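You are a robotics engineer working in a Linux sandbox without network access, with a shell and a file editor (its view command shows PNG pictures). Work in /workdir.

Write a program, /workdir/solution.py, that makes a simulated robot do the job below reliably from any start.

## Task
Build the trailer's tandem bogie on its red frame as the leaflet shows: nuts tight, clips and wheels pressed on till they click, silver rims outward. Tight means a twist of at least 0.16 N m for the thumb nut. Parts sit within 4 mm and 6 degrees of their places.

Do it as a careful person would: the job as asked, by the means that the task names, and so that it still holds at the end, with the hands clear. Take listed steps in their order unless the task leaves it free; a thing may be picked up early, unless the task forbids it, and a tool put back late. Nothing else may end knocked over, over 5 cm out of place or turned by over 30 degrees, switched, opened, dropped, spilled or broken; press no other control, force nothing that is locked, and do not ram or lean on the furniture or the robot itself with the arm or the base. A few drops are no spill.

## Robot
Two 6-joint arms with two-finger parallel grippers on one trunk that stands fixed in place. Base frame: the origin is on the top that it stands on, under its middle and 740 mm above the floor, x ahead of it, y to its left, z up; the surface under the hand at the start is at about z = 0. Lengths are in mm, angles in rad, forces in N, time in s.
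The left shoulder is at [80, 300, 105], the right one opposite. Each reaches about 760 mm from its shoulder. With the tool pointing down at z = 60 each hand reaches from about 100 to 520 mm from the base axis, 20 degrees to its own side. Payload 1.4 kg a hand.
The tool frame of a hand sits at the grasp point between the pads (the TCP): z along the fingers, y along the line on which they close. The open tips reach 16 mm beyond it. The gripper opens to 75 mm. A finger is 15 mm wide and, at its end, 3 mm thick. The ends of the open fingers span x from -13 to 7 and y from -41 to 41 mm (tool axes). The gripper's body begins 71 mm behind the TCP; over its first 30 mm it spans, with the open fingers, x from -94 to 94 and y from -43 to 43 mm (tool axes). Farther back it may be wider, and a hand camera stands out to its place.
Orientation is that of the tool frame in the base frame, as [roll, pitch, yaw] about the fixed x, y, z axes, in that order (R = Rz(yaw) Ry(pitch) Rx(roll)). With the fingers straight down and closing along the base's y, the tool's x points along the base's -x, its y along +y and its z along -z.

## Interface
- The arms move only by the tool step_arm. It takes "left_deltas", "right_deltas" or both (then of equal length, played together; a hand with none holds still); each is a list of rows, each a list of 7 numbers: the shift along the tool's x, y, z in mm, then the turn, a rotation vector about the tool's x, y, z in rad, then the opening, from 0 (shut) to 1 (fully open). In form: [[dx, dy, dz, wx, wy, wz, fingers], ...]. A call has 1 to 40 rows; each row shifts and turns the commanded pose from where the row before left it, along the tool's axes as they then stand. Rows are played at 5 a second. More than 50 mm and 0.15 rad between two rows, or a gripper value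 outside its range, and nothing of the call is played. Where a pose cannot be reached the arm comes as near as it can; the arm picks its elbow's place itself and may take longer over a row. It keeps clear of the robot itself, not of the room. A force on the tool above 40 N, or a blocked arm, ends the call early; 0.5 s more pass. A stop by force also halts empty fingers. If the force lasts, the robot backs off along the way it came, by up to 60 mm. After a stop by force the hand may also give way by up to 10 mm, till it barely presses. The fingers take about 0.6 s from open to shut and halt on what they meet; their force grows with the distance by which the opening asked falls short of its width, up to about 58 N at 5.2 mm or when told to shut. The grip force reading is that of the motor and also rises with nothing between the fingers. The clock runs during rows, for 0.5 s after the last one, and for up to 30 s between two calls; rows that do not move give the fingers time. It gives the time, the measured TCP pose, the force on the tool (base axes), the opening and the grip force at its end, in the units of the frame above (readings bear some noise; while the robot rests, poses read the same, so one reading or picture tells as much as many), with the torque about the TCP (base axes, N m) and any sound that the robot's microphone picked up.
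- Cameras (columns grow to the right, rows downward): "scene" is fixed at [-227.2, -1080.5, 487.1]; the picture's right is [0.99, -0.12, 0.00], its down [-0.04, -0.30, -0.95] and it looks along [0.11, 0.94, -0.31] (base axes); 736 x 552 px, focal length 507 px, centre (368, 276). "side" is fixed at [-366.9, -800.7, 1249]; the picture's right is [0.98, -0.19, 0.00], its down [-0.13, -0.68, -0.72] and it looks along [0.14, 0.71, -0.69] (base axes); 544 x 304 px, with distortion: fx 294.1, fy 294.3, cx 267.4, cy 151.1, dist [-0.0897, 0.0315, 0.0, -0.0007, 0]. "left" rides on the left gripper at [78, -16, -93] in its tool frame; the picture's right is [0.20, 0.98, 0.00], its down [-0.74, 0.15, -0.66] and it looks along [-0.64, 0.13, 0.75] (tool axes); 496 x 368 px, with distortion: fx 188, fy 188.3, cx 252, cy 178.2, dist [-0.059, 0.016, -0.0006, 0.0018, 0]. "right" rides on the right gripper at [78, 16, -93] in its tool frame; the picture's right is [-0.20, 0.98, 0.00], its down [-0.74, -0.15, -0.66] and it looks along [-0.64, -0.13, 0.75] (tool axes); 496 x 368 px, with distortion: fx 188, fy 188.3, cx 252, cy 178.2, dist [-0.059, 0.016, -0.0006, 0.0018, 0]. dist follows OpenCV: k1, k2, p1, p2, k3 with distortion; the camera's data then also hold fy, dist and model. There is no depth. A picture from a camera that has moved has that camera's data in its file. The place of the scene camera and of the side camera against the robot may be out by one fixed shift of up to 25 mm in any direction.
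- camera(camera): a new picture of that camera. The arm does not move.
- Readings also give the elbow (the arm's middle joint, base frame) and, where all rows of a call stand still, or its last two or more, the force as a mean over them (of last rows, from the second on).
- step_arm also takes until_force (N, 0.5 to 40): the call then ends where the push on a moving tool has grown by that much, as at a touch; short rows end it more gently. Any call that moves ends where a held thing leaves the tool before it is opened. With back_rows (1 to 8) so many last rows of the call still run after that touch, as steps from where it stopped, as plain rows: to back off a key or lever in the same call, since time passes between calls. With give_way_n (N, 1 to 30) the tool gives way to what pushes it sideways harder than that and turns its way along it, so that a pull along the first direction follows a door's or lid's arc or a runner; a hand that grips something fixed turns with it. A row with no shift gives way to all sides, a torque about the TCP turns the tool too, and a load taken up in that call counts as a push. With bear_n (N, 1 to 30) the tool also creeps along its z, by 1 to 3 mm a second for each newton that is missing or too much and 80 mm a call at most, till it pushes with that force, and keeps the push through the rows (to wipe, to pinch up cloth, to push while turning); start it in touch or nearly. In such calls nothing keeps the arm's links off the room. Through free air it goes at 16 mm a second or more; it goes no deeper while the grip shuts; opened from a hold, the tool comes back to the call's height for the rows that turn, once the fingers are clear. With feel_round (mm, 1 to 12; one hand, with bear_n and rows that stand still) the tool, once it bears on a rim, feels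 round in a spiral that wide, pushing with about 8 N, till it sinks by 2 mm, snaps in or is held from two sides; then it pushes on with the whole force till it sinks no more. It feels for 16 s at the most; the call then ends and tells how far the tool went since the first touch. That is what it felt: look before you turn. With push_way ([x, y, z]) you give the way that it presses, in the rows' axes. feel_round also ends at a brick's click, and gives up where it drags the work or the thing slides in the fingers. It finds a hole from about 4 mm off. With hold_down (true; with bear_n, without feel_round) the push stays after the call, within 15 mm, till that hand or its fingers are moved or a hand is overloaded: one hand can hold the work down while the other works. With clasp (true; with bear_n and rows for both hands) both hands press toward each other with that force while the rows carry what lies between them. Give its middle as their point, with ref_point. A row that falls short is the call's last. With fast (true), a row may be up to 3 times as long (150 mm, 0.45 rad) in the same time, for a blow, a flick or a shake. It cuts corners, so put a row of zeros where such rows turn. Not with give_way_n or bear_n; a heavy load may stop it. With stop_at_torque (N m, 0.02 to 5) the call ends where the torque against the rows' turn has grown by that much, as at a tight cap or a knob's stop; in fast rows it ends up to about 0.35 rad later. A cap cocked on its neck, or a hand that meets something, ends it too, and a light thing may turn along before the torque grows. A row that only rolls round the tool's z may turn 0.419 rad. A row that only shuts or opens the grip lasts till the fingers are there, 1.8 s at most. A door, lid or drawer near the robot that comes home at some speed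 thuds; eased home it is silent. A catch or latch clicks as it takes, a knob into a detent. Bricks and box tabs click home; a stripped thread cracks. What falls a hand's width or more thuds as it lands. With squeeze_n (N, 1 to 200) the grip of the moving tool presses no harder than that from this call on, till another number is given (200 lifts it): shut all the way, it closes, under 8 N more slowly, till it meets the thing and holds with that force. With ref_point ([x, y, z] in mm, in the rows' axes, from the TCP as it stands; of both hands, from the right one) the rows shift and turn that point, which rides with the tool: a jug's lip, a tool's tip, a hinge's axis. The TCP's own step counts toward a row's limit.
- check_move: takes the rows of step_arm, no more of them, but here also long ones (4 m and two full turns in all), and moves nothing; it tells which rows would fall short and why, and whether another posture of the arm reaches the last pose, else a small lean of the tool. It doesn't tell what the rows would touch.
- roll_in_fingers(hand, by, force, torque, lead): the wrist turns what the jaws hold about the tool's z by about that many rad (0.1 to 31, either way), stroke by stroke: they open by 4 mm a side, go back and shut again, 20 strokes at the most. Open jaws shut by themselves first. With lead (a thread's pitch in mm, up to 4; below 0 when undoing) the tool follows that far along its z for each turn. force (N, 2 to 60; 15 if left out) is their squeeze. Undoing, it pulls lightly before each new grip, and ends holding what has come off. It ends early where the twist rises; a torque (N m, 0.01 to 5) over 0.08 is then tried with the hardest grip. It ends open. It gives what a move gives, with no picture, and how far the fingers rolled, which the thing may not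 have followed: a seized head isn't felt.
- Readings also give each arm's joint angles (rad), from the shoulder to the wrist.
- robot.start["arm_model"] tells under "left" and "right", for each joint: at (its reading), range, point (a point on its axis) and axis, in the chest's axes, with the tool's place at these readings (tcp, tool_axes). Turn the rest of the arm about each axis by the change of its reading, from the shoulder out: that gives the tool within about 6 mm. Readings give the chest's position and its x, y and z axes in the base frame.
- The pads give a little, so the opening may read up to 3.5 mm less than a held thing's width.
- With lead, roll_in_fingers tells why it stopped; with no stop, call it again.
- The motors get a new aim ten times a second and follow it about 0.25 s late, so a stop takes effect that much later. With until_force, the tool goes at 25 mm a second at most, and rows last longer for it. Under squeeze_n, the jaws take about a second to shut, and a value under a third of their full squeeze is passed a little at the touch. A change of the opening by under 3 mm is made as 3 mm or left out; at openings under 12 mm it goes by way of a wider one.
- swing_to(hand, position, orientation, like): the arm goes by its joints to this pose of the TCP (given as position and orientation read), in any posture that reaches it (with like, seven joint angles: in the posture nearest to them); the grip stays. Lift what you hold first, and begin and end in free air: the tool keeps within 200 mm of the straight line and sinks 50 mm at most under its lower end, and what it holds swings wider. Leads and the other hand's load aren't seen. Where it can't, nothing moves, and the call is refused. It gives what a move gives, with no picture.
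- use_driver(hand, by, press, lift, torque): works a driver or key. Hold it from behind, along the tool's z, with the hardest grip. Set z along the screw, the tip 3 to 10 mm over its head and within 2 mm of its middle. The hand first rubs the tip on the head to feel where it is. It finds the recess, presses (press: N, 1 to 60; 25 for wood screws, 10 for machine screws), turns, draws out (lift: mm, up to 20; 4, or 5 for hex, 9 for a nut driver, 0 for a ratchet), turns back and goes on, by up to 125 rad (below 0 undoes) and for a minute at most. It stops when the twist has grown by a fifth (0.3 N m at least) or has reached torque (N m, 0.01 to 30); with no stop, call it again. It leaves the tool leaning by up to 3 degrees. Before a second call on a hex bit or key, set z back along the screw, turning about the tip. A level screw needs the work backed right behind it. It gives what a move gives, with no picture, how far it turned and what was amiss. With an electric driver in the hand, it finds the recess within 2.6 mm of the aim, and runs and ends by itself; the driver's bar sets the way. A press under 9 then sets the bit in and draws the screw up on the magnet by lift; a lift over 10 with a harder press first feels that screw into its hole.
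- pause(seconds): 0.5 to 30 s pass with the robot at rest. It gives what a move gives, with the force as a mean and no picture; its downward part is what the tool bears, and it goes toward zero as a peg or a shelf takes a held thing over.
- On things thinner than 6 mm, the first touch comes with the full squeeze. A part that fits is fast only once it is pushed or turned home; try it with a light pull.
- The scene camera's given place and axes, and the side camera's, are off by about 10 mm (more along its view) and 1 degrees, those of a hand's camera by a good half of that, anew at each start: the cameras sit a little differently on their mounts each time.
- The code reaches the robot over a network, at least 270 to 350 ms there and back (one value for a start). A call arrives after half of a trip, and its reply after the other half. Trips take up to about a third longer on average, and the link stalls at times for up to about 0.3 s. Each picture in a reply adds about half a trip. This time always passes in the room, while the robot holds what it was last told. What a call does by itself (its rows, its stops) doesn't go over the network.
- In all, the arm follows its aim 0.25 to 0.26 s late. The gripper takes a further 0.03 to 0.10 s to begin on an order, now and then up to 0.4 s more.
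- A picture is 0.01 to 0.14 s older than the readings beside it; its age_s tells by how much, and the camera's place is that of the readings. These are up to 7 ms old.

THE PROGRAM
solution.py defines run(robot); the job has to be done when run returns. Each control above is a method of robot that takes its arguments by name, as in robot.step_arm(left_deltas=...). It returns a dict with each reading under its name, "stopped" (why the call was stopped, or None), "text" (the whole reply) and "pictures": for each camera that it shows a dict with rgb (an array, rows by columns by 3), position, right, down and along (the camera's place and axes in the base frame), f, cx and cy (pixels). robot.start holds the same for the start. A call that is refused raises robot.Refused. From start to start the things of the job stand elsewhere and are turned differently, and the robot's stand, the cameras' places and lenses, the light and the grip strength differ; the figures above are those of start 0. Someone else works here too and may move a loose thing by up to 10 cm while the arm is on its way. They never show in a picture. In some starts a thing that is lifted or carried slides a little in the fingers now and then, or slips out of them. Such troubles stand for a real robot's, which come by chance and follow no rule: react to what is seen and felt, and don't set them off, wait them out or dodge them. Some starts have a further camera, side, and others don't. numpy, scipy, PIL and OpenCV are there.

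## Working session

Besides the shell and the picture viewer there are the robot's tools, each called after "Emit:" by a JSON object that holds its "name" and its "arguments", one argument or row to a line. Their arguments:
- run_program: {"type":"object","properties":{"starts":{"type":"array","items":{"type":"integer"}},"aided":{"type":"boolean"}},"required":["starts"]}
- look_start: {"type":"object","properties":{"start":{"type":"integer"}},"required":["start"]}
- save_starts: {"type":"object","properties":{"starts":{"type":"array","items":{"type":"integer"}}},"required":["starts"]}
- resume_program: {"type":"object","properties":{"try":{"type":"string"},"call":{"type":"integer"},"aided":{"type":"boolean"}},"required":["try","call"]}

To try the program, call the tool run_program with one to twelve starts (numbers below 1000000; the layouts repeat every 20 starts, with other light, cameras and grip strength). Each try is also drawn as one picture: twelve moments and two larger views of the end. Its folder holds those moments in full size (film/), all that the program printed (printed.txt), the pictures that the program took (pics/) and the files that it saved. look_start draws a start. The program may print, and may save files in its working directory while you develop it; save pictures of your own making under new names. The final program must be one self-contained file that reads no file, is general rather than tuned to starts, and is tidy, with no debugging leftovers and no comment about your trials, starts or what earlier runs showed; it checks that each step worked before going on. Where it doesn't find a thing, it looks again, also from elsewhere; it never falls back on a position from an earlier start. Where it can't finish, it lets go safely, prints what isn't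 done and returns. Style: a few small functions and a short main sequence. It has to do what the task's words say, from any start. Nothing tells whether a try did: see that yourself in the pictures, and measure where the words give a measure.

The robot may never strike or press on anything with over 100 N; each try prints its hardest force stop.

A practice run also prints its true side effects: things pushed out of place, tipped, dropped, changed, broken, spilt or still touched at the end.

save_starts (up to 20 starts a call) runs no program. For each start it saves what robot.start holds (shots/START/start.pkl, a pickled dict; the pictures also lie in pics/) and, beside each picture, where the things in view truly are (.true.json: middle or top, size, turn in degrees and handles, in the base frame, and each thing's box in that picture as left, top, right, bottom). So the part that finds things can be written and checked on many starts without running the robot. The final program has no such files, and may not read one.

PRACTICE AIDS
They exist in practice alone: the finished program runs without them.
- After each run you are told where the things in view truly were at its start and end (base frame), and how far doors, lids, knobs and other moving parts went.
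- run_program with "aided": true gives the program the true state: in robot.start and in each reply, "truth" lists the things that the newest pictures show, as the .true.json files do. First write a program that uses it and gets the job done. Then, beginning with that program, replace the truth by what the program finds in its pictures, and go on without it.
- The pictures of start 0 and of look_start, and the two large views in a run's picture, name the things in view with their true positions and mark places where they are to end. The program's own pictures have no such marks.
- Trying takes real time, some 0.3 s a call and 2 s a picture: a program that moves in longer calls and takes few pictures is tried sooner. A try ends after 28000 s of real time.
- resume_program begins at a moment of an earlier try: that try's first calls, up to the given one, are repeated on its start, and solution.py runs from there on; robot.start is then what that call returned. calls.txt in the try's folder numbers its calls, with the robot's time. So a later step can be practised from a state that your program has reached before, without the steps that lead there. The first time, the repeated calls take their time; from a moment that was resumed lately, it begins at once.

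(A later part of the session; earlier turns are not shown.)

```bash
cd /workdir && cat src/f_heights.py src/g_motion.py src/h_bench.py
```

```text
# ---------------------------------------------------------------- what stands in the way

MAP_CORNER, MAP_SIZE = np.array([-200, -720]), (1000, 1440)
LEVELS = np.array([0, 6, 12, 20, 28, 40, 55, 75, 100, 130, 170, 255], np.uint8)
BOARD = 10
CLEARANCE = 14


def carve(views):
    """A map of heights by the millimetre: the lowest level through which the views see wood, or a board's."""
    ground = np.dstack([np.moveaxis(np.mgrid[2:MAP_SIZE[0]:4, 2:MAP_SIZE[1]:4], 0, -1) + MAP_CORNER,
                        np.zeros(np.array(MAP_SIZE) // 4)]).astype(np.float32)
    votes, voters = np.zeros((2,) + LEVELS.shape + ground.shape[:2])
    votes[-1], tan = 2, 0
    for view in views:
        wood = cv2.erode(view.tan, np.ones((3, 3))).ravel()
        for k in np.flatnonzero(LEVELS < place(view.pose)[2] - 40):
            seen = apply((inv(view.pose) @ shift(LEVELS[k] * Z)).astype(np.float32), ground)
            cells = view.cells(seen)
            near = view.clear.ravel()[cells] & (seen[..., 2] > 20) & ((seen ** 2).sum(-1) < 520 ** 2)
            voters[k] += near
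            votes[k] += near & (wood[cells] > 0)
            tan = tan + wood[cells] * near * float(k == 1)
    tan = (tan / votes[1].clip(1)).astype(np.uint8)
    boards = (cv2.medianBlur(tan, 3) > cv2.medianBlur(np.maximum(tan, 85), 51) + 18.) * np.uint8(BOARD)
    boards = cv2.morphologyEx(boards, cv2.MORPH_OPEN, np.ones((7, 7)))
    heights = np.maximum(LEVELS[(votes >= np.maximum(2, .4 * voters)).argmax(0)], boards)
    return cv2.resize(cv2.medianBlur(heights, 3), MAP_SIZE[::-1], interpolation=cv2.INTER_NEAREST)


def open_up(heights):
    """What shows no wood left of the table is the floor; at the back it is the leaflet, which leans away."""
    bare = (heights[100 - MAP_CORNER[0]:600 - MAP_CORNER[0]] == 0).mean(0) > .5
    heights[:, np.flatnonzero(bare).max(initial=1100) - 12:] = 0
    back = heights[470 - MAP_CORNER[0]:, -340 - MAP_CORNER[1]:340 - MAP_CORNER[1]]
    tall = cv2.morphologyEx((back > 90).astype(np.uint8), cv2.MORPH_CLOSE, np.ones((5, 61)))
    depth = np.maximum.accumulate(cv2.morphologyEx(tall, cv2.MORPH_OPEN, np.ones((5, 61)))).cumsum(0)
    back[depth > 0] = (8 + 2.1 * depth[depth > 0]).clip(0, 255)


def stamp(things):
    """The map of the heights of (shape, pose) pairs."""
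    heights = np.zeros(MAP_SIZE, np.uint8)
    solids = [apply(T, hull.points) for shape, T in things for hull in shape.hulls]
    for corners in sorted(solids, key=lambda corners: corners[:, 2].max()):
        rim = cv2.convexHull(((corners[:, :2] - MAP_CORNER)[:, ::-1] * 16).astype(np.int32))
        cv2.fillConvexPoly(heights, rim, round(np.clip(corners[:, 2].max(), 1, 255)), shift=4)
    return heights


def widened(heights, by):
    return cv2.dilate(heights, np.ones((2 * by + 1,) * 2))


def above(heights, points):
    """How far each point lies above a map."""
    i, j = np.moveaxis((points[..., :2] + (.5 - MAP_CORNER).astype(points.dtype)).astype(np.int32), -1, 0)
    return points[..., 2] - heights[i.clip(0, MAP_SIZE[0] - 1), j.clip(0, MAP_SIZE[1] - 1)]


class Room:
    """The heights of the known things, and of everything with a small and with a wide margin."""

    def __init__(self, terrain, things):
        self.known = stamp(things)
        self.near = widened(np.maximum(terrain, self.known), 2)
        self.wide = widened(self.near, 10)

    def crowding(self, tools, opening):
        """By how much the fingers must stay above these tool poses, and what the closeness of things costs."""
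        tools = tools.astype(np.float32)
        fingers = apply(tools, np.concatenate([finger_points(opening), finger_points(opening + CLEARANCE)], -2))
        lift = (1 - above(self.known, fingers)).max(-1).clip(0)
        close = (-above(self.near, fingers).min(-1) - lift).clip(0)
        body = apply(tools, BODY_POINTS)
        tight = (12 - above(self.wide, body).min(-1) - lift).clip(0)
        return lift, np.where(above(self.known, body).min(-1) + lift > 3, close / 2.5 + tight / 4, np.inf)
# ---------------------------------------------------------------- moving

class Trouble(Exception):
    """A step didn't work."""


STIFFNESS = np.array([80, 80, 80, 10, 10, 10]) * 1000
PLAY = np.array([.25, .72, .6, .5, .47, .36]) * DEG
RISES = np.array([0, 2, 6, 12, 20, 30, 45, 60, 80, 100, 125])


def subdivided(path):
    """The joint angles along a path, near enough to one another for a row each."""
    out = [path[:1]]
    for a, b in zip(path, path[1:]):
        poses = forward(np.linspace(a, b, 9))
        steps = 8 * untwist(inv(poses[:-1]) @ poses[1:])
        rows = max(length(steps[:, :3]).max() / 35, length(steps[:, 3:]).max() / .14, abs(b - a).max() / .14)
        out.append(np.linspace(a, b, int(rows) + 2)[1:])
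    return np.concatenate(out)


def to_segment(points, a, b):
    along = (((points - a) * (b - a)).sum(-1) / ((b - a) ** 2).sum(-1)).clip(0, 1)
    return length(points - a - along[..., None] * (b - a))


class Arm(Mechanism):
    """One arm of the robot. Friction leaves each joint behind its aim, so the aim leads by the joint's play."""

    def __init__(self, robot, side):
        super().__init__(side)
        self.robot, self.fingers, self.sounds = robot, WIDEST, []
        self.part = self.held = self.grasp = None
        self.note(robot.start)
        self.aim = self.read

    @property
    def pose(self):
        return self.tool(self.q)

    def note(self, reply):
        self.read, self.q = self.read_joints(reply)
        self.opening, self.force, self.torque = (reply[f"{self.side}_{key}"] for key in ("opening", "force", "wrist_torque"))
        self.sounds.append(str(reply.get("heard", "")))

    def command(self, aims, **options):
        poses = forward(subdivided(np.array([self.aim, *aims])))
        rows = np.c_[untwist(inv(poses[:-1]) @ poses[1:]), np.full(len(poses) - 1, self.fingers / WIDEST)]
        for k in range(0, len(rows), 40):
            reply = self.robot.step_arm(**{self.side + "_deltas": rows[k:k + 40].tolist()}, **options)
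            self.note(reply)
            if reply["stopped"] or "out of reach" in reply["text"]:
                self.aim = self.read
                log("STOP", [line for line in reply["text"].split("\n") if " row " in line])  #D
                raise Trouble(reply["stopped"] or "the arm fell short")
        self.aim = aims[-1]

    def follow(self, path, **options):
        """Takes the joints through these angles."""
        lead, aims = self.aim - self.read, []
        for before, q in zip([self.q, *path], path):
            way = np.sign(q - before)
            sag = lead - lead.clip(-1.3 * PLAY, 1.3 * PLAY)
            moving = sag + way * np.maximum(way * (lead - sag), .75 * PLAY)
            lead = np.where(abs(q - before) > .07 * DEG, moving, sag + .7 * (lead - sag))
            aims.append(q + self.read - self.q + lead)
        self.command(aims, **options)

    def relax(self):
        """Stops pressing."""
        self.command(np.linspace(self.aim, self.read, 4)[1:])

    def grip(self, opening, squeeze=200):
        self.fingers = min(opening, WIDEST)
        self.command([self.aim], squeeze_n=squeeze)

    def look(self):
        reply = self.robot.camera(camera=self.side)
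        self.sounds.append(str(reply.get("heard", "")))
        keep_picture(self, reply)  #D
        return View(self, reply["pictures"][self.side], self.q, self.opening)

    def solved(self, T):
        q = self.joints(T)
        if (leeway(q) < 0).any():
            raise Trouble("a pose is out of reach")
        return q

    def settle(self, T, within=.8, tries=6):
        """Corrects till the pads are where a tool pose puts them."""
        for _ in range(tries):
            miss = difference(self.pose @ shift(PAD), T @ shift(PAD))
            if length(miss[:3]) < within and length(miss[3:]) < within * DEG:
                break
            self.follow([self.solved(T)])
        log("settle", _, miss[:3], miss[3:] / DEG, level=2)  #D

    def creep(self, T, way, step):
        """Goes straight along a direction to a tool pose, by small steps till it stalls; returns what is left."""
        left = [np.inf] * 3 + [(place(T) - place(self.pose)) @ way]
        while left[-1] > .7 and left[-1] < left[-4] - 1:
            self.follow([self.solved(shift(-way * max(left[-1] - step, 0)) @ T)])
            left.append((place(T) - place(self.pose)) @ way)
            log("creep", round(left[-1], 1), difference(self.pose, T)[:3] + way * left[-1], self.force, level=3)  #D
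        return left[-1]

    def press(self, T, force):
        """Holds the hand's pose, and pushes on the pads with a force."""
        q = self.solved(T)
        rates = place((self.tool(q + np.eye(6) * 1e-4) - self.tool(q)) @ shift(PAD)) * 1e4
        self.command([q + self.read - self.q + rates @ force / STIFFNESS])

    def folding(self, q):
        """The cost of the hand's coming near its own arm or the camera's pole."""
        poses = [self.base @ T for T in chain(q + self.errors[:6])]
        balls = apply(poses[-1], [place(self.mount), -90 * Z, 0 * Z])
        shoulder, elbow = place(poses[1])[..., None, :], place(poses[2])[..., None, :]
        gaps = np.min([to_segment(balls, shoulder, elbow), to_segment(balls, shoulder * [1, 1, 0], shoulder),
                       to_segment(balls, 0 * Z, 400 * Z)], 0)
        return ([85, 125, 100] - gaps).max(-1).clip(0) / 4

    def strain(self, tools, rise=30):
        """What it costs to take these tool poses and to rise from them; infinite out of reach."""
        q = self.joints(tools)
        margin = np.minimum(leeway(q), leeway(self.joints(shift(rise * Z) @ tools)))
        cost = 4 * ramp(margin, 18 * DEG, 3 * DEG) ** 2 + 6 * (1 + tools[..., 2, 2]) + self.folding(q)
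        return np.where(margin > 3 * DEG, cost, np.inf)

    def extent(self):
        """Points on the hand and on what it holds, in the tool frame."""
        load = [apply(self.held, self.part.kind.shape.skin(150)[0])] if self.part else []
        return np.concatenate([finger_points(max(self.opening, self.fingers))[::2], BODY_POINTS, *load]).astype(np.float32)

    def riser(self, room, T):
        """The joint angles straight up from a tool pose, till the hand is clear or the arm reaches no higher."""
        needed = 20 - above(room.wide, apply(T, self.extent())).min()
        q = self.joints(shift(RISES[:np.searchsorted(RISES, needed) + 1, None] * Z) @ T)
        return q[np.cumprod(leeway(q) > DEG) > 0]

    def route(self, room, end):
        """A way by the joints, bent upward as far as the room asks."""
        bends = -abs(RNG.standard_normal((48, 2, 6))) * [0, 1, 1, 1, 0, 0] * np.linspace(0, .5, 48)[:, None, None]
        corners = np.linspace(self.q, end, 7)[[0, 1, 5, 6]] + np.pad(bends, ((0, 0), (1, 1), (0, 0)))
        corners[:, 1:3] = corners[:, 1:3].clip(LOWER + .04, UPPER - .04)
        q = np.concatenate([np.linspace(corners[:, k], corners[:, k + 1], n, axis=1) for k, n in enumerate((9, 26, 9))], 1)
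        lack = (20 - above(room.wide, apply(self.tool(q).astype(np.float32), self.extent())).min(-1)).clip(0)
        cost = (lack + 4 * self.folding(q)).mean(1) + abs(np.diff(corners, axis=1)).sum((1, 2)) / 2
        log("route", cost.argmin(), lack[cost.argmin()].max().round(), level=2 if lack[cost.argmin()].max() < 15 else 1)  #D
        return corners[cost.argmin(), 1:]

    def rise(self, room):
        path = self.riser(room, self.pose)[1:]
        if len(path):
            self.follow(path)

    def travel(self, room, T, opening=None):
        """Goes straight up, over everything, and straight down to a tool pose."""
        self.solved(T)
        self.rise(room)
        self.fingers = self.fingers if opening is None else min(opening, WIDEST)
        down = np.r_[[self.joints(T)], self.riser(room, T)[1:]][::-1]
        self.follow([*self.route(room, down[0]), *down[1:]])
# ---------------------------------------------------------------- what is known of the table

SURVEY = np.array([[20, -20, 110, 80, -5, -10], [45, 25, 65, 75, 0, -80], [45, -15, 115, 80, 30, -110],
                   [-20, -30, 120, 65, 0, -80], [-35, -5, 95, 80, 0, -85], [-25, 5, 90, 75, -10, 65],
                   [-40, -15, 85, 80, -45, 90], [-45, 5, 105, 80, -55, 100], [-15, 15, 90, 70, -45, 90],
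                   [25, 0, 110, 55, -35, 100], [35, 20, 75, 75, -10, 100]]) * DEG
PARK = np.array([-70, -20, 112, 80, 0, 0]) * DEG


def mirrored(arm, q):
    """The right arm's joint angles as they are for this arm."""
    return q * [-arm.sign, 1, 1, 1, -arm.sign, -arm.sign]


def survey(arm):
    """Pictures of the arm's half of the table, the first three with open fingers."""
    views = []
    for k, q in enumerate(SURVEY):
        arm.fingers = WIDEST * (1 if k < 3 else .5 if k < 4 else 0)
        arm.follow([mirrored(arm, q)])
        views.append(arm.look())
    arm.follow(mirrored(arm, np.array([SURVEY[0], PARK])))
    return views


class Bench:
    """The arms, the frame, the parts and the heights of everything else."""

    def __init__(self, robot):
        self.arms = Arm(robot, "left"), Arm(robot, "right")
        self.arms[1].follow(mirrored(self.arms[1], np.array([SURVEY[0], PARK])))
        views = survey(self.arms[0]) + survey(self.arms[1])
        self.frame = calibrate(self.arms, views)
        self.parts, self.shunned, self.mistaken = [], [], []
        self.busy = self.last_seen = None
        for kind in (WHEEL, AXLE, SPRING, CLIP, NUT, WASHER):
            self.search(kind, views)
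        self.terrain = carve(views)
        for shape, T in self.things():
            self.forget(shape, T)
        open_up(self.terrain)

    def forget(self, shape, T):
        """Takes a known thing and its shadow out of the terrain; a wheel leaves its cradle."""
        margin, left = (20, 22) if shape is WHEEL.shape else (14 if shape is FRAME else 7, 0)
        gone = (widened(stamp([(shape, T)]), margin) > 0) & (self.terrain != BOARD)
        self.terrain[gone] = np.minimum(self.terrain[gone], left)

    def things(self, *but):
        carried = [arm.part for arm in self.arms] + list(but)
        return [(FRAME, self.frame)] + [(part.kind.shape, part.pose) for part in self.parts if part not in carried]

    def room(self, *but):
        return Room(self.terrain, self.things(*but))

    def near(self, point, but=None):
        """The known things that may hide something near a point."""
        return [(shape, T) for shape, T in self.things(but) if length(place(T) - point) < shape.radius + 90]

    def loose(self, kind):
        return [part for part in self.parts if part.kind is kind and part.seat is None]

    def free_seats(self, kind):
        return [k for k in range(len(kind.seats)) if not any(p.kind is kind and p.seat == k for p in self.parts)]

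    def missing(self, kind):
        return len(kind.seats) - sum(part.kind is kind for part in self.parts)

    def search(self, kind, views):
        """Adds as many of the missing parts of a kind as the views show."""
        found = find_parts(kind, views, self.things() + self.mistaken, self.missing(kind))
        self.parts += found
        for part in found:
            if kind is WHEEL:
                turn_silver_up(part, views, self.near(place(part.pose), part))
            log("found", kind.name, show(part.pose), round(part.quality, 2))  #D

    def use(self, arm):
        """Parks the other arm."""
        if self.busy not in (None, arm):
            room = self.room()
            self.busy.rise(room)
            self.busy.follow(self.busy.route(room, mirrored(self.busy, PARK)))
        self.busy = arm

    def move_frame(self, T):
        self.frame = T
        for part in self.parts:
            if part.seat is not None:
                part.pose = T @ part.kind.seats[part.seat]
```

```bash
cd /workdir && cat src/i_planning.py dev/debug.py dev/build.py
```

```text
# ---------------------------------------------------------------- choosing grips

DOWN = turn(Y, np.pi)
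RELAY, HOPELESS = 12, 60
Grip = namedtuple("Grip", "width mounts slant")
TOPPLES = {-2: 3, -1: .7, 0: 0, 1: .7, 2: 3}


def hand_costs(bench, arm, room, tools, widths, play):
    """What it costs to grip or let go at a row of tool poses, and the poses, raised where the fingers need it."""
    cost, tools = arm.strain(tools), tools.copy()
    for other, T in bench.shunned:
        alike = (length(place(tools) - place(T)) < 25) & ((tools[:, :3, :3] * T[:3, :3]).sum((1, 2)) > 2.93)
        cost += 8 * (alike & (other is arm))
    k = np.isfinite(cost)
    lift, crowding = room.crowding(tools[k], np.broadcast_to(widths, cost.shape)[k])
    cost[k] += np.where(lift <= play, crowding + lift / 3, np.inf)
    tools[k, 2, 3] += lift
    return cost, tools


def grip_costs(bench, arm, room, kind, poses, grips, widths, usable, play):
    """For each pose of a part and each grip: the cost and the tool pose of the best way that its symmetry allows."""
    tools = poses[:, None, None, None] @ kind.symmetries[:, None, None] @ grips
    cost = np.full(tools.shape[:-2], np.inf)
    k = usable & (tools[..., 2, 2] < -.35) & (abs(tools[..., 2, 1]) < .72)
    cost[k], tools[k] = hand_costs(bench, arm, room, tools[k], np.broadcast_to(widths[:, None], k.shape)[k], play)
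    cost += 25 * tools[..., 2, 1] ** 2
    best = cost.argmin(1)[:, None]
    return np.take_along_axis(cost, best, 1)[:, 0], np.take_along_axis(tools, best[..., None, None], 1)[:, 0]


def seat_costs(bench, arm, room, kind, seats, grips, widths, usable):
    """The same for mounting a part, which has to come to its seat from the right side."""
    poses = bench.frame @ kind.seats[seats]
    cost, tools = grip_costs(bench, arm, room, kind, poses, grips, widths, usable, kind.play[1] - 2)
    for k, pose in enumerate(poses):
        away = shift(entry(kind, pose))
        cost[k] += arm.strain(away @ tools[k], 10) * (1 if kind is CLIP else .5)
        cost[k] += (2 - above(room.near, apply(away @ pose, kind.shape.skin(400)[0])).min()).clip(0) * 2
    return cost, tools


def entry(kind, seat):
    """From a seat to where a part begins its way onto it."""
    return kind.entry * (seat[:3, 2] if kind is WHEEL else Z)


def free_spots(taken, radius):
    """Bare places on the table, well apart, the roomiest and most central first."""
    gaps = cv2.distanceTransform((taken == 0).astype(np.uint8), cv2.DIST_L2, 5)
    points = box(np.arange(130, 480, 10), np.arange(-360, 361, 10), [0])
    gap = gaps[tuple((points[:, :2] - MAP_CORNER).astype(int).T)]
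    order = np.argsort(length(points - 270 * X) / 2 - gap.clip(0, radius + 30) * 3)
    spots = []
    for point in points[order][gap[order] > 25]:
        if len(spots) < 10 and all(length(point - other) > 65 for other in spots):
            spots.append(point)
    return spots


class Plan:
    """What each grip on a part of some kind still costs on its way to each free seat, if need be by way of the table."""

    def __init__(self, bench, kind):
        self.bench, self.kind, self.seats = bench, kind, bench.free_seats(kind)
        self.stops = np.zeros((0, 4, 4))
        room, mounting = bench.room(*bench.loose(kind)), kind.usable & (np.arange(len(kind.grips)) < 2)[:, None]
        self.onward = np.stack([seat_costs(bench, arm, room, kind, self.seats, kind.grips, kind.widths, mounting)[0]
                                for arm in bench.arms], 1)

    def pick_costs(self, arm, room, poses):
        kind = self.kind
        return grip_costs(self.bench, arm, room, kind, poses, kind.grips, kind.widths, kind.usable, kind.play[0])

    def add_stops(self):
        """Allows for setting the part down, and gripping it anew."""
        kind, room, stops, risks = self.kind, self.bench.room(), [], []
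        seats = self.bench.frame @ kind.seats[self.seats]
        taken = np.maximum(room.wide, widened(stamp([(kind.shape, shift(entry(kind, T)) @ T) for T in seats]), 25))
        for spot, (k, rest) in itertools.product(free_spots(taken, kind.shape.radius), enumerate(kind.rests)):
            flat = kind.round and abs(rest[2, 2]) > .9
            poses = lying(*spot[:2], np.arange(0, 360, 360 if flat else 20) * DEG) @ levelled(kind, rest)
            poses = poses[(above(taken, apply(poses, kind.shape.skin(400)[0]) * [1, 1, 0]) == 0).all(1)]
            stops.append(poses)
            risks += [RELAY + (0 if k == 0 else 20 if kind.round else 4)] * len(poses)
        if risks:
            picks = np.stack([np.concatenate([self.pick_costs(arm, room, poses)[0] for poses in stops if len(poses)])
                              for arm in self.bench.arms], 1)
            drops = np.min([np.roll(picks, k, -1) + cost for k, cost in self.topples().items()], 0)
            for _ in range(3):
                self.values = (picks + self.onward[:, None]).min((2, 3, 4)) + risks
                self.onward = np.minimum(self.onward, (drops + self.values[..., None, None, None]).min(1))
            self.stops = np.concatenate(stops)

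    def topples(self):
        """By how many steps of approach a part may be let go aslant, and at what cost."""
        return {0: 0} if self.kind in (WHEEL, AXLE) else TOPPLES


def choose_pick(bench, kind):
    """The part, arm, tool pose and grip of the best next pick."""
    plan, parts = Plan(bench, kind), bench.loose(kind)
    picks = [[plan.pick_costs(arm, bench.room(part), part.pose[None]) for arm in bench.arms] for part in parts]
    costs = np.array([[cost[0] + (arm is not bench.busy) * .3 for (cost, _), arm in zip(row, bench.arms)] for row in picks])
    for widen in (plan.add_stops, None):
        totals = (costs[:, None] + plan.onward).clip(0, HOPELESS)
        best = totals.min((2, 3, 4))
        p, s = min(zip(*linear_sum_assignment(best)), key=lambda pair: best[pair])
        if best[p, s] < RELAY + 5 or not widen:
            break
        widen()
    log("choose", kind.name, best.round(1).tolist(), "stops", len(plan.stops))  #D
    parts[p].bound = plan.seats[s]
    if best[p, s] == HOPELESS:
        return parts[p], *choose_slanted_pick(bench, parts[p])
    a, g, k = np.unravel_index(totals[p, s].argmin(), totals.shape[2:])
    return parts[p], bench.arms[a], picks[p][a][1][0, g, k], Grip(kind.widths[g], g < 2, 0)


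def choose_slanted_pick(bench, part):
    """For a part that offers no proper grip, one aslant that will do to lay it down elsewhere."""
    kind, room, options = part.kind, bench.room(part), []
    for arm, slant in itertools.product(bench.arms, np.array([-45, -30, -15, 15, 30, 45]) * DEG):
        grips = kind.grips @ shift(PAD) @ turn(X, slant) @ shift(-PAD)
        cost, tools = grip_costs(bench, arm, room, kind, part.pose[None], grips, kind.widths + 5, kind.usable, 5)
        k = np.unravel_index(cost.argmin(), cost.shape)
        options.append((cost[k] + 5 * abs(slant) + k[1] // 2 * 2, arm, tools[k], Grip(kind.widths[k[1]] + 5, False, slant)))
    cost, *best = min(options, key=lambda option: option[0])
    log("slanted", round(cost, 1), best[2])  #D
    if cost > 60:
        raise Trouble(f"no grip on the {kind.name}")
    return best


def choose_drop(bench, arm):
    """Where the held part goes: its seat and the tool pose there, or None and a tool pose over the table."""
    part, grip, width = arm.part, inv(arm.held), np.array([arm.grasp.width])
    kind, room = part.kind, bench.room()
    direct, tool = seat_costs(bench, arm, room, kind, [part.bound], grip[None, None], width, arm.grasp.mounts)
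    if direct.item() < RELAY + 5:
        return part.bound, tool[0, 0, 0]
    plan = Plan(bench, kind)
    plan.add_stops()
    if len(plan.stops):
        steps, extra = np.array(list(plan.topples().items())).T
        grips = grip @ shift(PAD) @ turn(Y, steps * 2 * np.pi / APPROACHES) @ shift(-PAD)
        cost, tools = grip_costs(bench, arm, room, kind, plan.stops, grips[None], width, True, 8)
        cost = cost[:, 0] + extra + plan.values[plan.seats.index(part.bound), :, None].clip(0, HOPELESS)
        n, k = np.unravel_index(cost.argmin(), cost.shape)
        log("drop", round(direct.item(), 1), round(cost[n, k], 1), show(plan.stops[n]), steps[k])  #D
        if cost[n, k] < direct.item():
            return None, tools[n, 0, k]
    if np.isinf(direct.item()):
        raise Trouble(f"no place for the {kind.name}")
    return part.bound, tool[0, 0, 0]


def viewpoint(bench, arm, point, radius, wanted, earlier):
    """A tool pose from which the camera sees a point well: from about a wanted side, and not as before."""
    room = bench.room()
    yaw, tilt, gap = box(np.arange(0, 360, 15) * DEG, np.arange(-30, 46, 15) * DEG, (0, 25, 60)).T
    tools = shift(point) @ turn(Z, yaw) @ DOWN @ turn(Y, tilt) @ shift(-np.outer(gap + 45 + .6 * radius, Z) - 10 * X)
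    cost, tools = hand_costs(bench, arm, room, shift(-12 * Z) @ tools, WIDEST - CLEARANCE, 0)
    tools = shift(12 * Z) @ tools
    sights = unit(place(tools @ arm.mount) - point)
    rays = point + sights[:, None] * np.arange(radius + 10, 150, 5)[:, None]
    cost = cost + gap / 25 - 8 * sights @ wanted + 5 * (above(room.known, rays) < 0).any(1)
    for view in earlier:
        cost += 8 * ramp(sights @ unit(place(view.pose) - point), .7, 1)
    if np.isinf(cost.min()):
        raise Trouble("no view of it")
    return tools[cost.argmin()]


def choose_stroke(bench, nut):
    """The arm and the tool poses for the longest easy clockwise stroke on a nut."""
    room, options = bench.room(nut), []
    for arm, tilt in itertools.product(bench.arms, np.arange(-40, 41, 10) * DEG):
        tools = shift(place(nut.pose)) @ turn(Z, -np.arange(96) * STROKE_STEP) @ DOWN @ turn(Y, tilt) @ shift(-PAD)
        cost, _ = hand_costs(bench, arm, room, tools, NUT.widths[0], 0)
        good = (cost[1:] < 6.5) & (cost[:-1] < 6.5) & (abs(np.diff(arm.joints(tools), axis=0)).max(1) < .5)
        for first in range(48):
            steps = min(np.argmin(np.r_[good[first:], False]), 28)
            merit = np.log(steps + 1e-3) * 3 - cost[first:first + steps + 1].mean() - 4 * abs(tilt) - .3 * (arm is not bench.busy)
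            options.append((merit, steps, arm, tools[first:first + steps + 1]))
    _, steps, arm, tools = max(options, key=lambda option: option[0])
    log("stroke", arm.side, steps, round(_, 1), show(tools[0]))  #D
    if steps < 3:
        raise Trouble("no room to turn the nut")
    return arm, tools


STROKE_STEP = 7.5 * DEG


def choose_pinch(bench, wheel):
    """The arm and tool pose that have one finger outside a wheel and the other behind the spring, beside the axle."""
    flip, tilt, aside = box((0, np.pi), np.arange(-50, 51, 5) * DEG, (13.2, 15, 17)).T
    middle = bench.frame @ WHEEL.seats[wheel.seat] @ shift(-15.5 * Z) @ turn(X, np.pi / 2) @ turn(Z, flip)
    tools = middle @ turn(Y, tilt) @ shift(-np.outer(aside, X) - 9 * Z)
    room = bench.room()
    costs = np.array([hand_costs(bench, arm, room, tools, WIDEST - CLEARANCE, 0)[0] + aside / 2 + 3 * abs(tilt)
                      + (arm is not bench.busy) for arm in bench.arms])
    a, k = np.unravel_index(costs.argmin(), costs.shape)
    log("pinch", bench.arms[a].side, round(costs.min(), 1), round(tilt[k] / DEG), aside[k], show(tools[k]))  #D
    if np.isinf(costs.min()):
        raise Trouble("no room to press the wheel on")
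    return bench.arms[a], tools[k]


import os, pickle, time, json, traceback
np.set_printoptions(precision=1, suppress=True, linewidth=200)
LEVEL = 1
CALLS = [0]
LOGFILE = [None]
PICS = [0]
CONFIG = json.load(open("/workdir/dev/config.json"))


def log(*a, level=1):
    a = [np.round(x, 2).tolist() if isinstance(x, (list, float)) and x and not isinstance(x, list) else x for x in a]
    if LOGFILE[0] is not None:
        print(f"[{CALLS[0]}]" + "." * (level - 1), *a, file=LOGFILE[0], flush=True)
    elif level <= LEVEL:
        print(*a)


def show(T):
    return f"({T[0, 3]:.1f},{T[1, 3]:.1f},{T[2, 3]:.1f} yaw {np.degrees(np.arctan2(T[1, 0], T[0, 0])):.0f} z {T[:3, 2].round(2).tolist()})"


def keep_picture(arm, reply):
    pic = dict(reply["pictures"][arm.side]); pic["rgb"] = cv2.imencode(".png", np.ascontiguousarray(pic["rgb"]))[1]
    b = BENCH[0]
    state = None if b is None else (b.frame, [(p.kind.name, p.pose, p.seat) for p in b.parts if p is not arm.part])
    pickle.dump(dict(call=CALLS[0], side=arm.side, pic=pic, q=arm.q, opening=arm.opening, errors=arm.errors, mount=arm.mount, wood=arm.wood[-30:],
                     held=(arm.part.kind.name, arm.held) if arm.part else None, state=state, truth=reply.get("truth")), open(f"v{CALLS[0]}.pkl", "wb"))


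class Counting:
    def __init__(self, robot):
        self.robot, self.start, self.Refused = robot, robot.start, robot.Refused

    def __getattr__(self, name):
        def call(**kw):
            CALLS[0] += 1
            r = getattr(self.robot, name)(**kw)
            if r.get("heard"): log("HEARD", r["heard"])
            return r
        return call


BENCH = [None]


class Saver(pickle.Pickler):
    def persistent_id(self, o):
        if isinstance(o, Counting): return "robot"
        if isinstance(o, Kind): return "K" + o.name
        if isinstance(o, Shape): return "S" + next(k.name for k in KINDS if k.shape is o)
        if isinstance(o, type) and o in (Bench, Arm, Part, Grip): return "C" + o.__name__
        if isinstance(o, Grip): return ("G", float(o.width), bool(o.mounts), float(o.slant))


def load_state(f, robot):
    class Loader(pickle.Unpickler):
        def persistent_load(self, i):
            if i == "robot": return robot
            if i[0] == "G": return Grip(*i[1:])
            if i[0] == "C": return globals()[i[1:]]
            k = next(k for k in KINDS if k.name == i[1:])
            return k if i[0] == "K" else k.shape
    return Loader(open(f, "rb")).load()


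def checkpoint(bench, kind):
    BENCH[0] = bench
    log("checkpoint", kind.name, f"cpu {time.process_time():.0f}")
    Saver(open(f"s{CALLS[0]}.pkl", "wb")).dump(bench)
    if CONFIG.get("until") == kind.name or CALLS[0] - CONFIG.get("call", 0) > CONFIG.get("calls", 1e9): raise KeyboardInterrupt


plain_run = run if "run" in globals() else None


def run(robot):
    global Bench
    LOGFILE[0] = open("log.txt", "w")
    robot = Counting(robot)
    try:
        if CONFIG.get("try"):
            CALLS[0] = CONFIG["call"]
            bench = load_state(f"/workdir/runs/{CONFIG['try']}/s{CONFIG['call']}.pkl", robot)
            Bench.__new__ = lambda cls, robot: bench
            Bench.__init__ = lambda self, robot: None
        plain_run(robot)
    except KeyboardInterrupt:
        pass
    except Exception:
        log(traceback.format_exc()); print(traceback.format_exc()[-600:])
    print("cpu", round(time.process_time()), "calls", CALLS[0])
import glob,sys,re
parts=[open(f).read().strip('\n') for f in sorted(glob.glob('/workdir/src/*.py'))]
txt='\n\n\n'.join(parts)+'\n'
clean=''.join(l for l in txt.splitlines(True) if not l.rstrip().endswith('#D'))
dbg=open('/workdir/dev/debug.py').read()
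open('/workdir/dev/sol.py','w').write(txt+dbg)
if 'final' in sys.argv: open('/workdir/solution.py','w').write(clean)
if 'dev' in sys.argv: open('/workdir/solution.py','w').write(txt+dbg)
```

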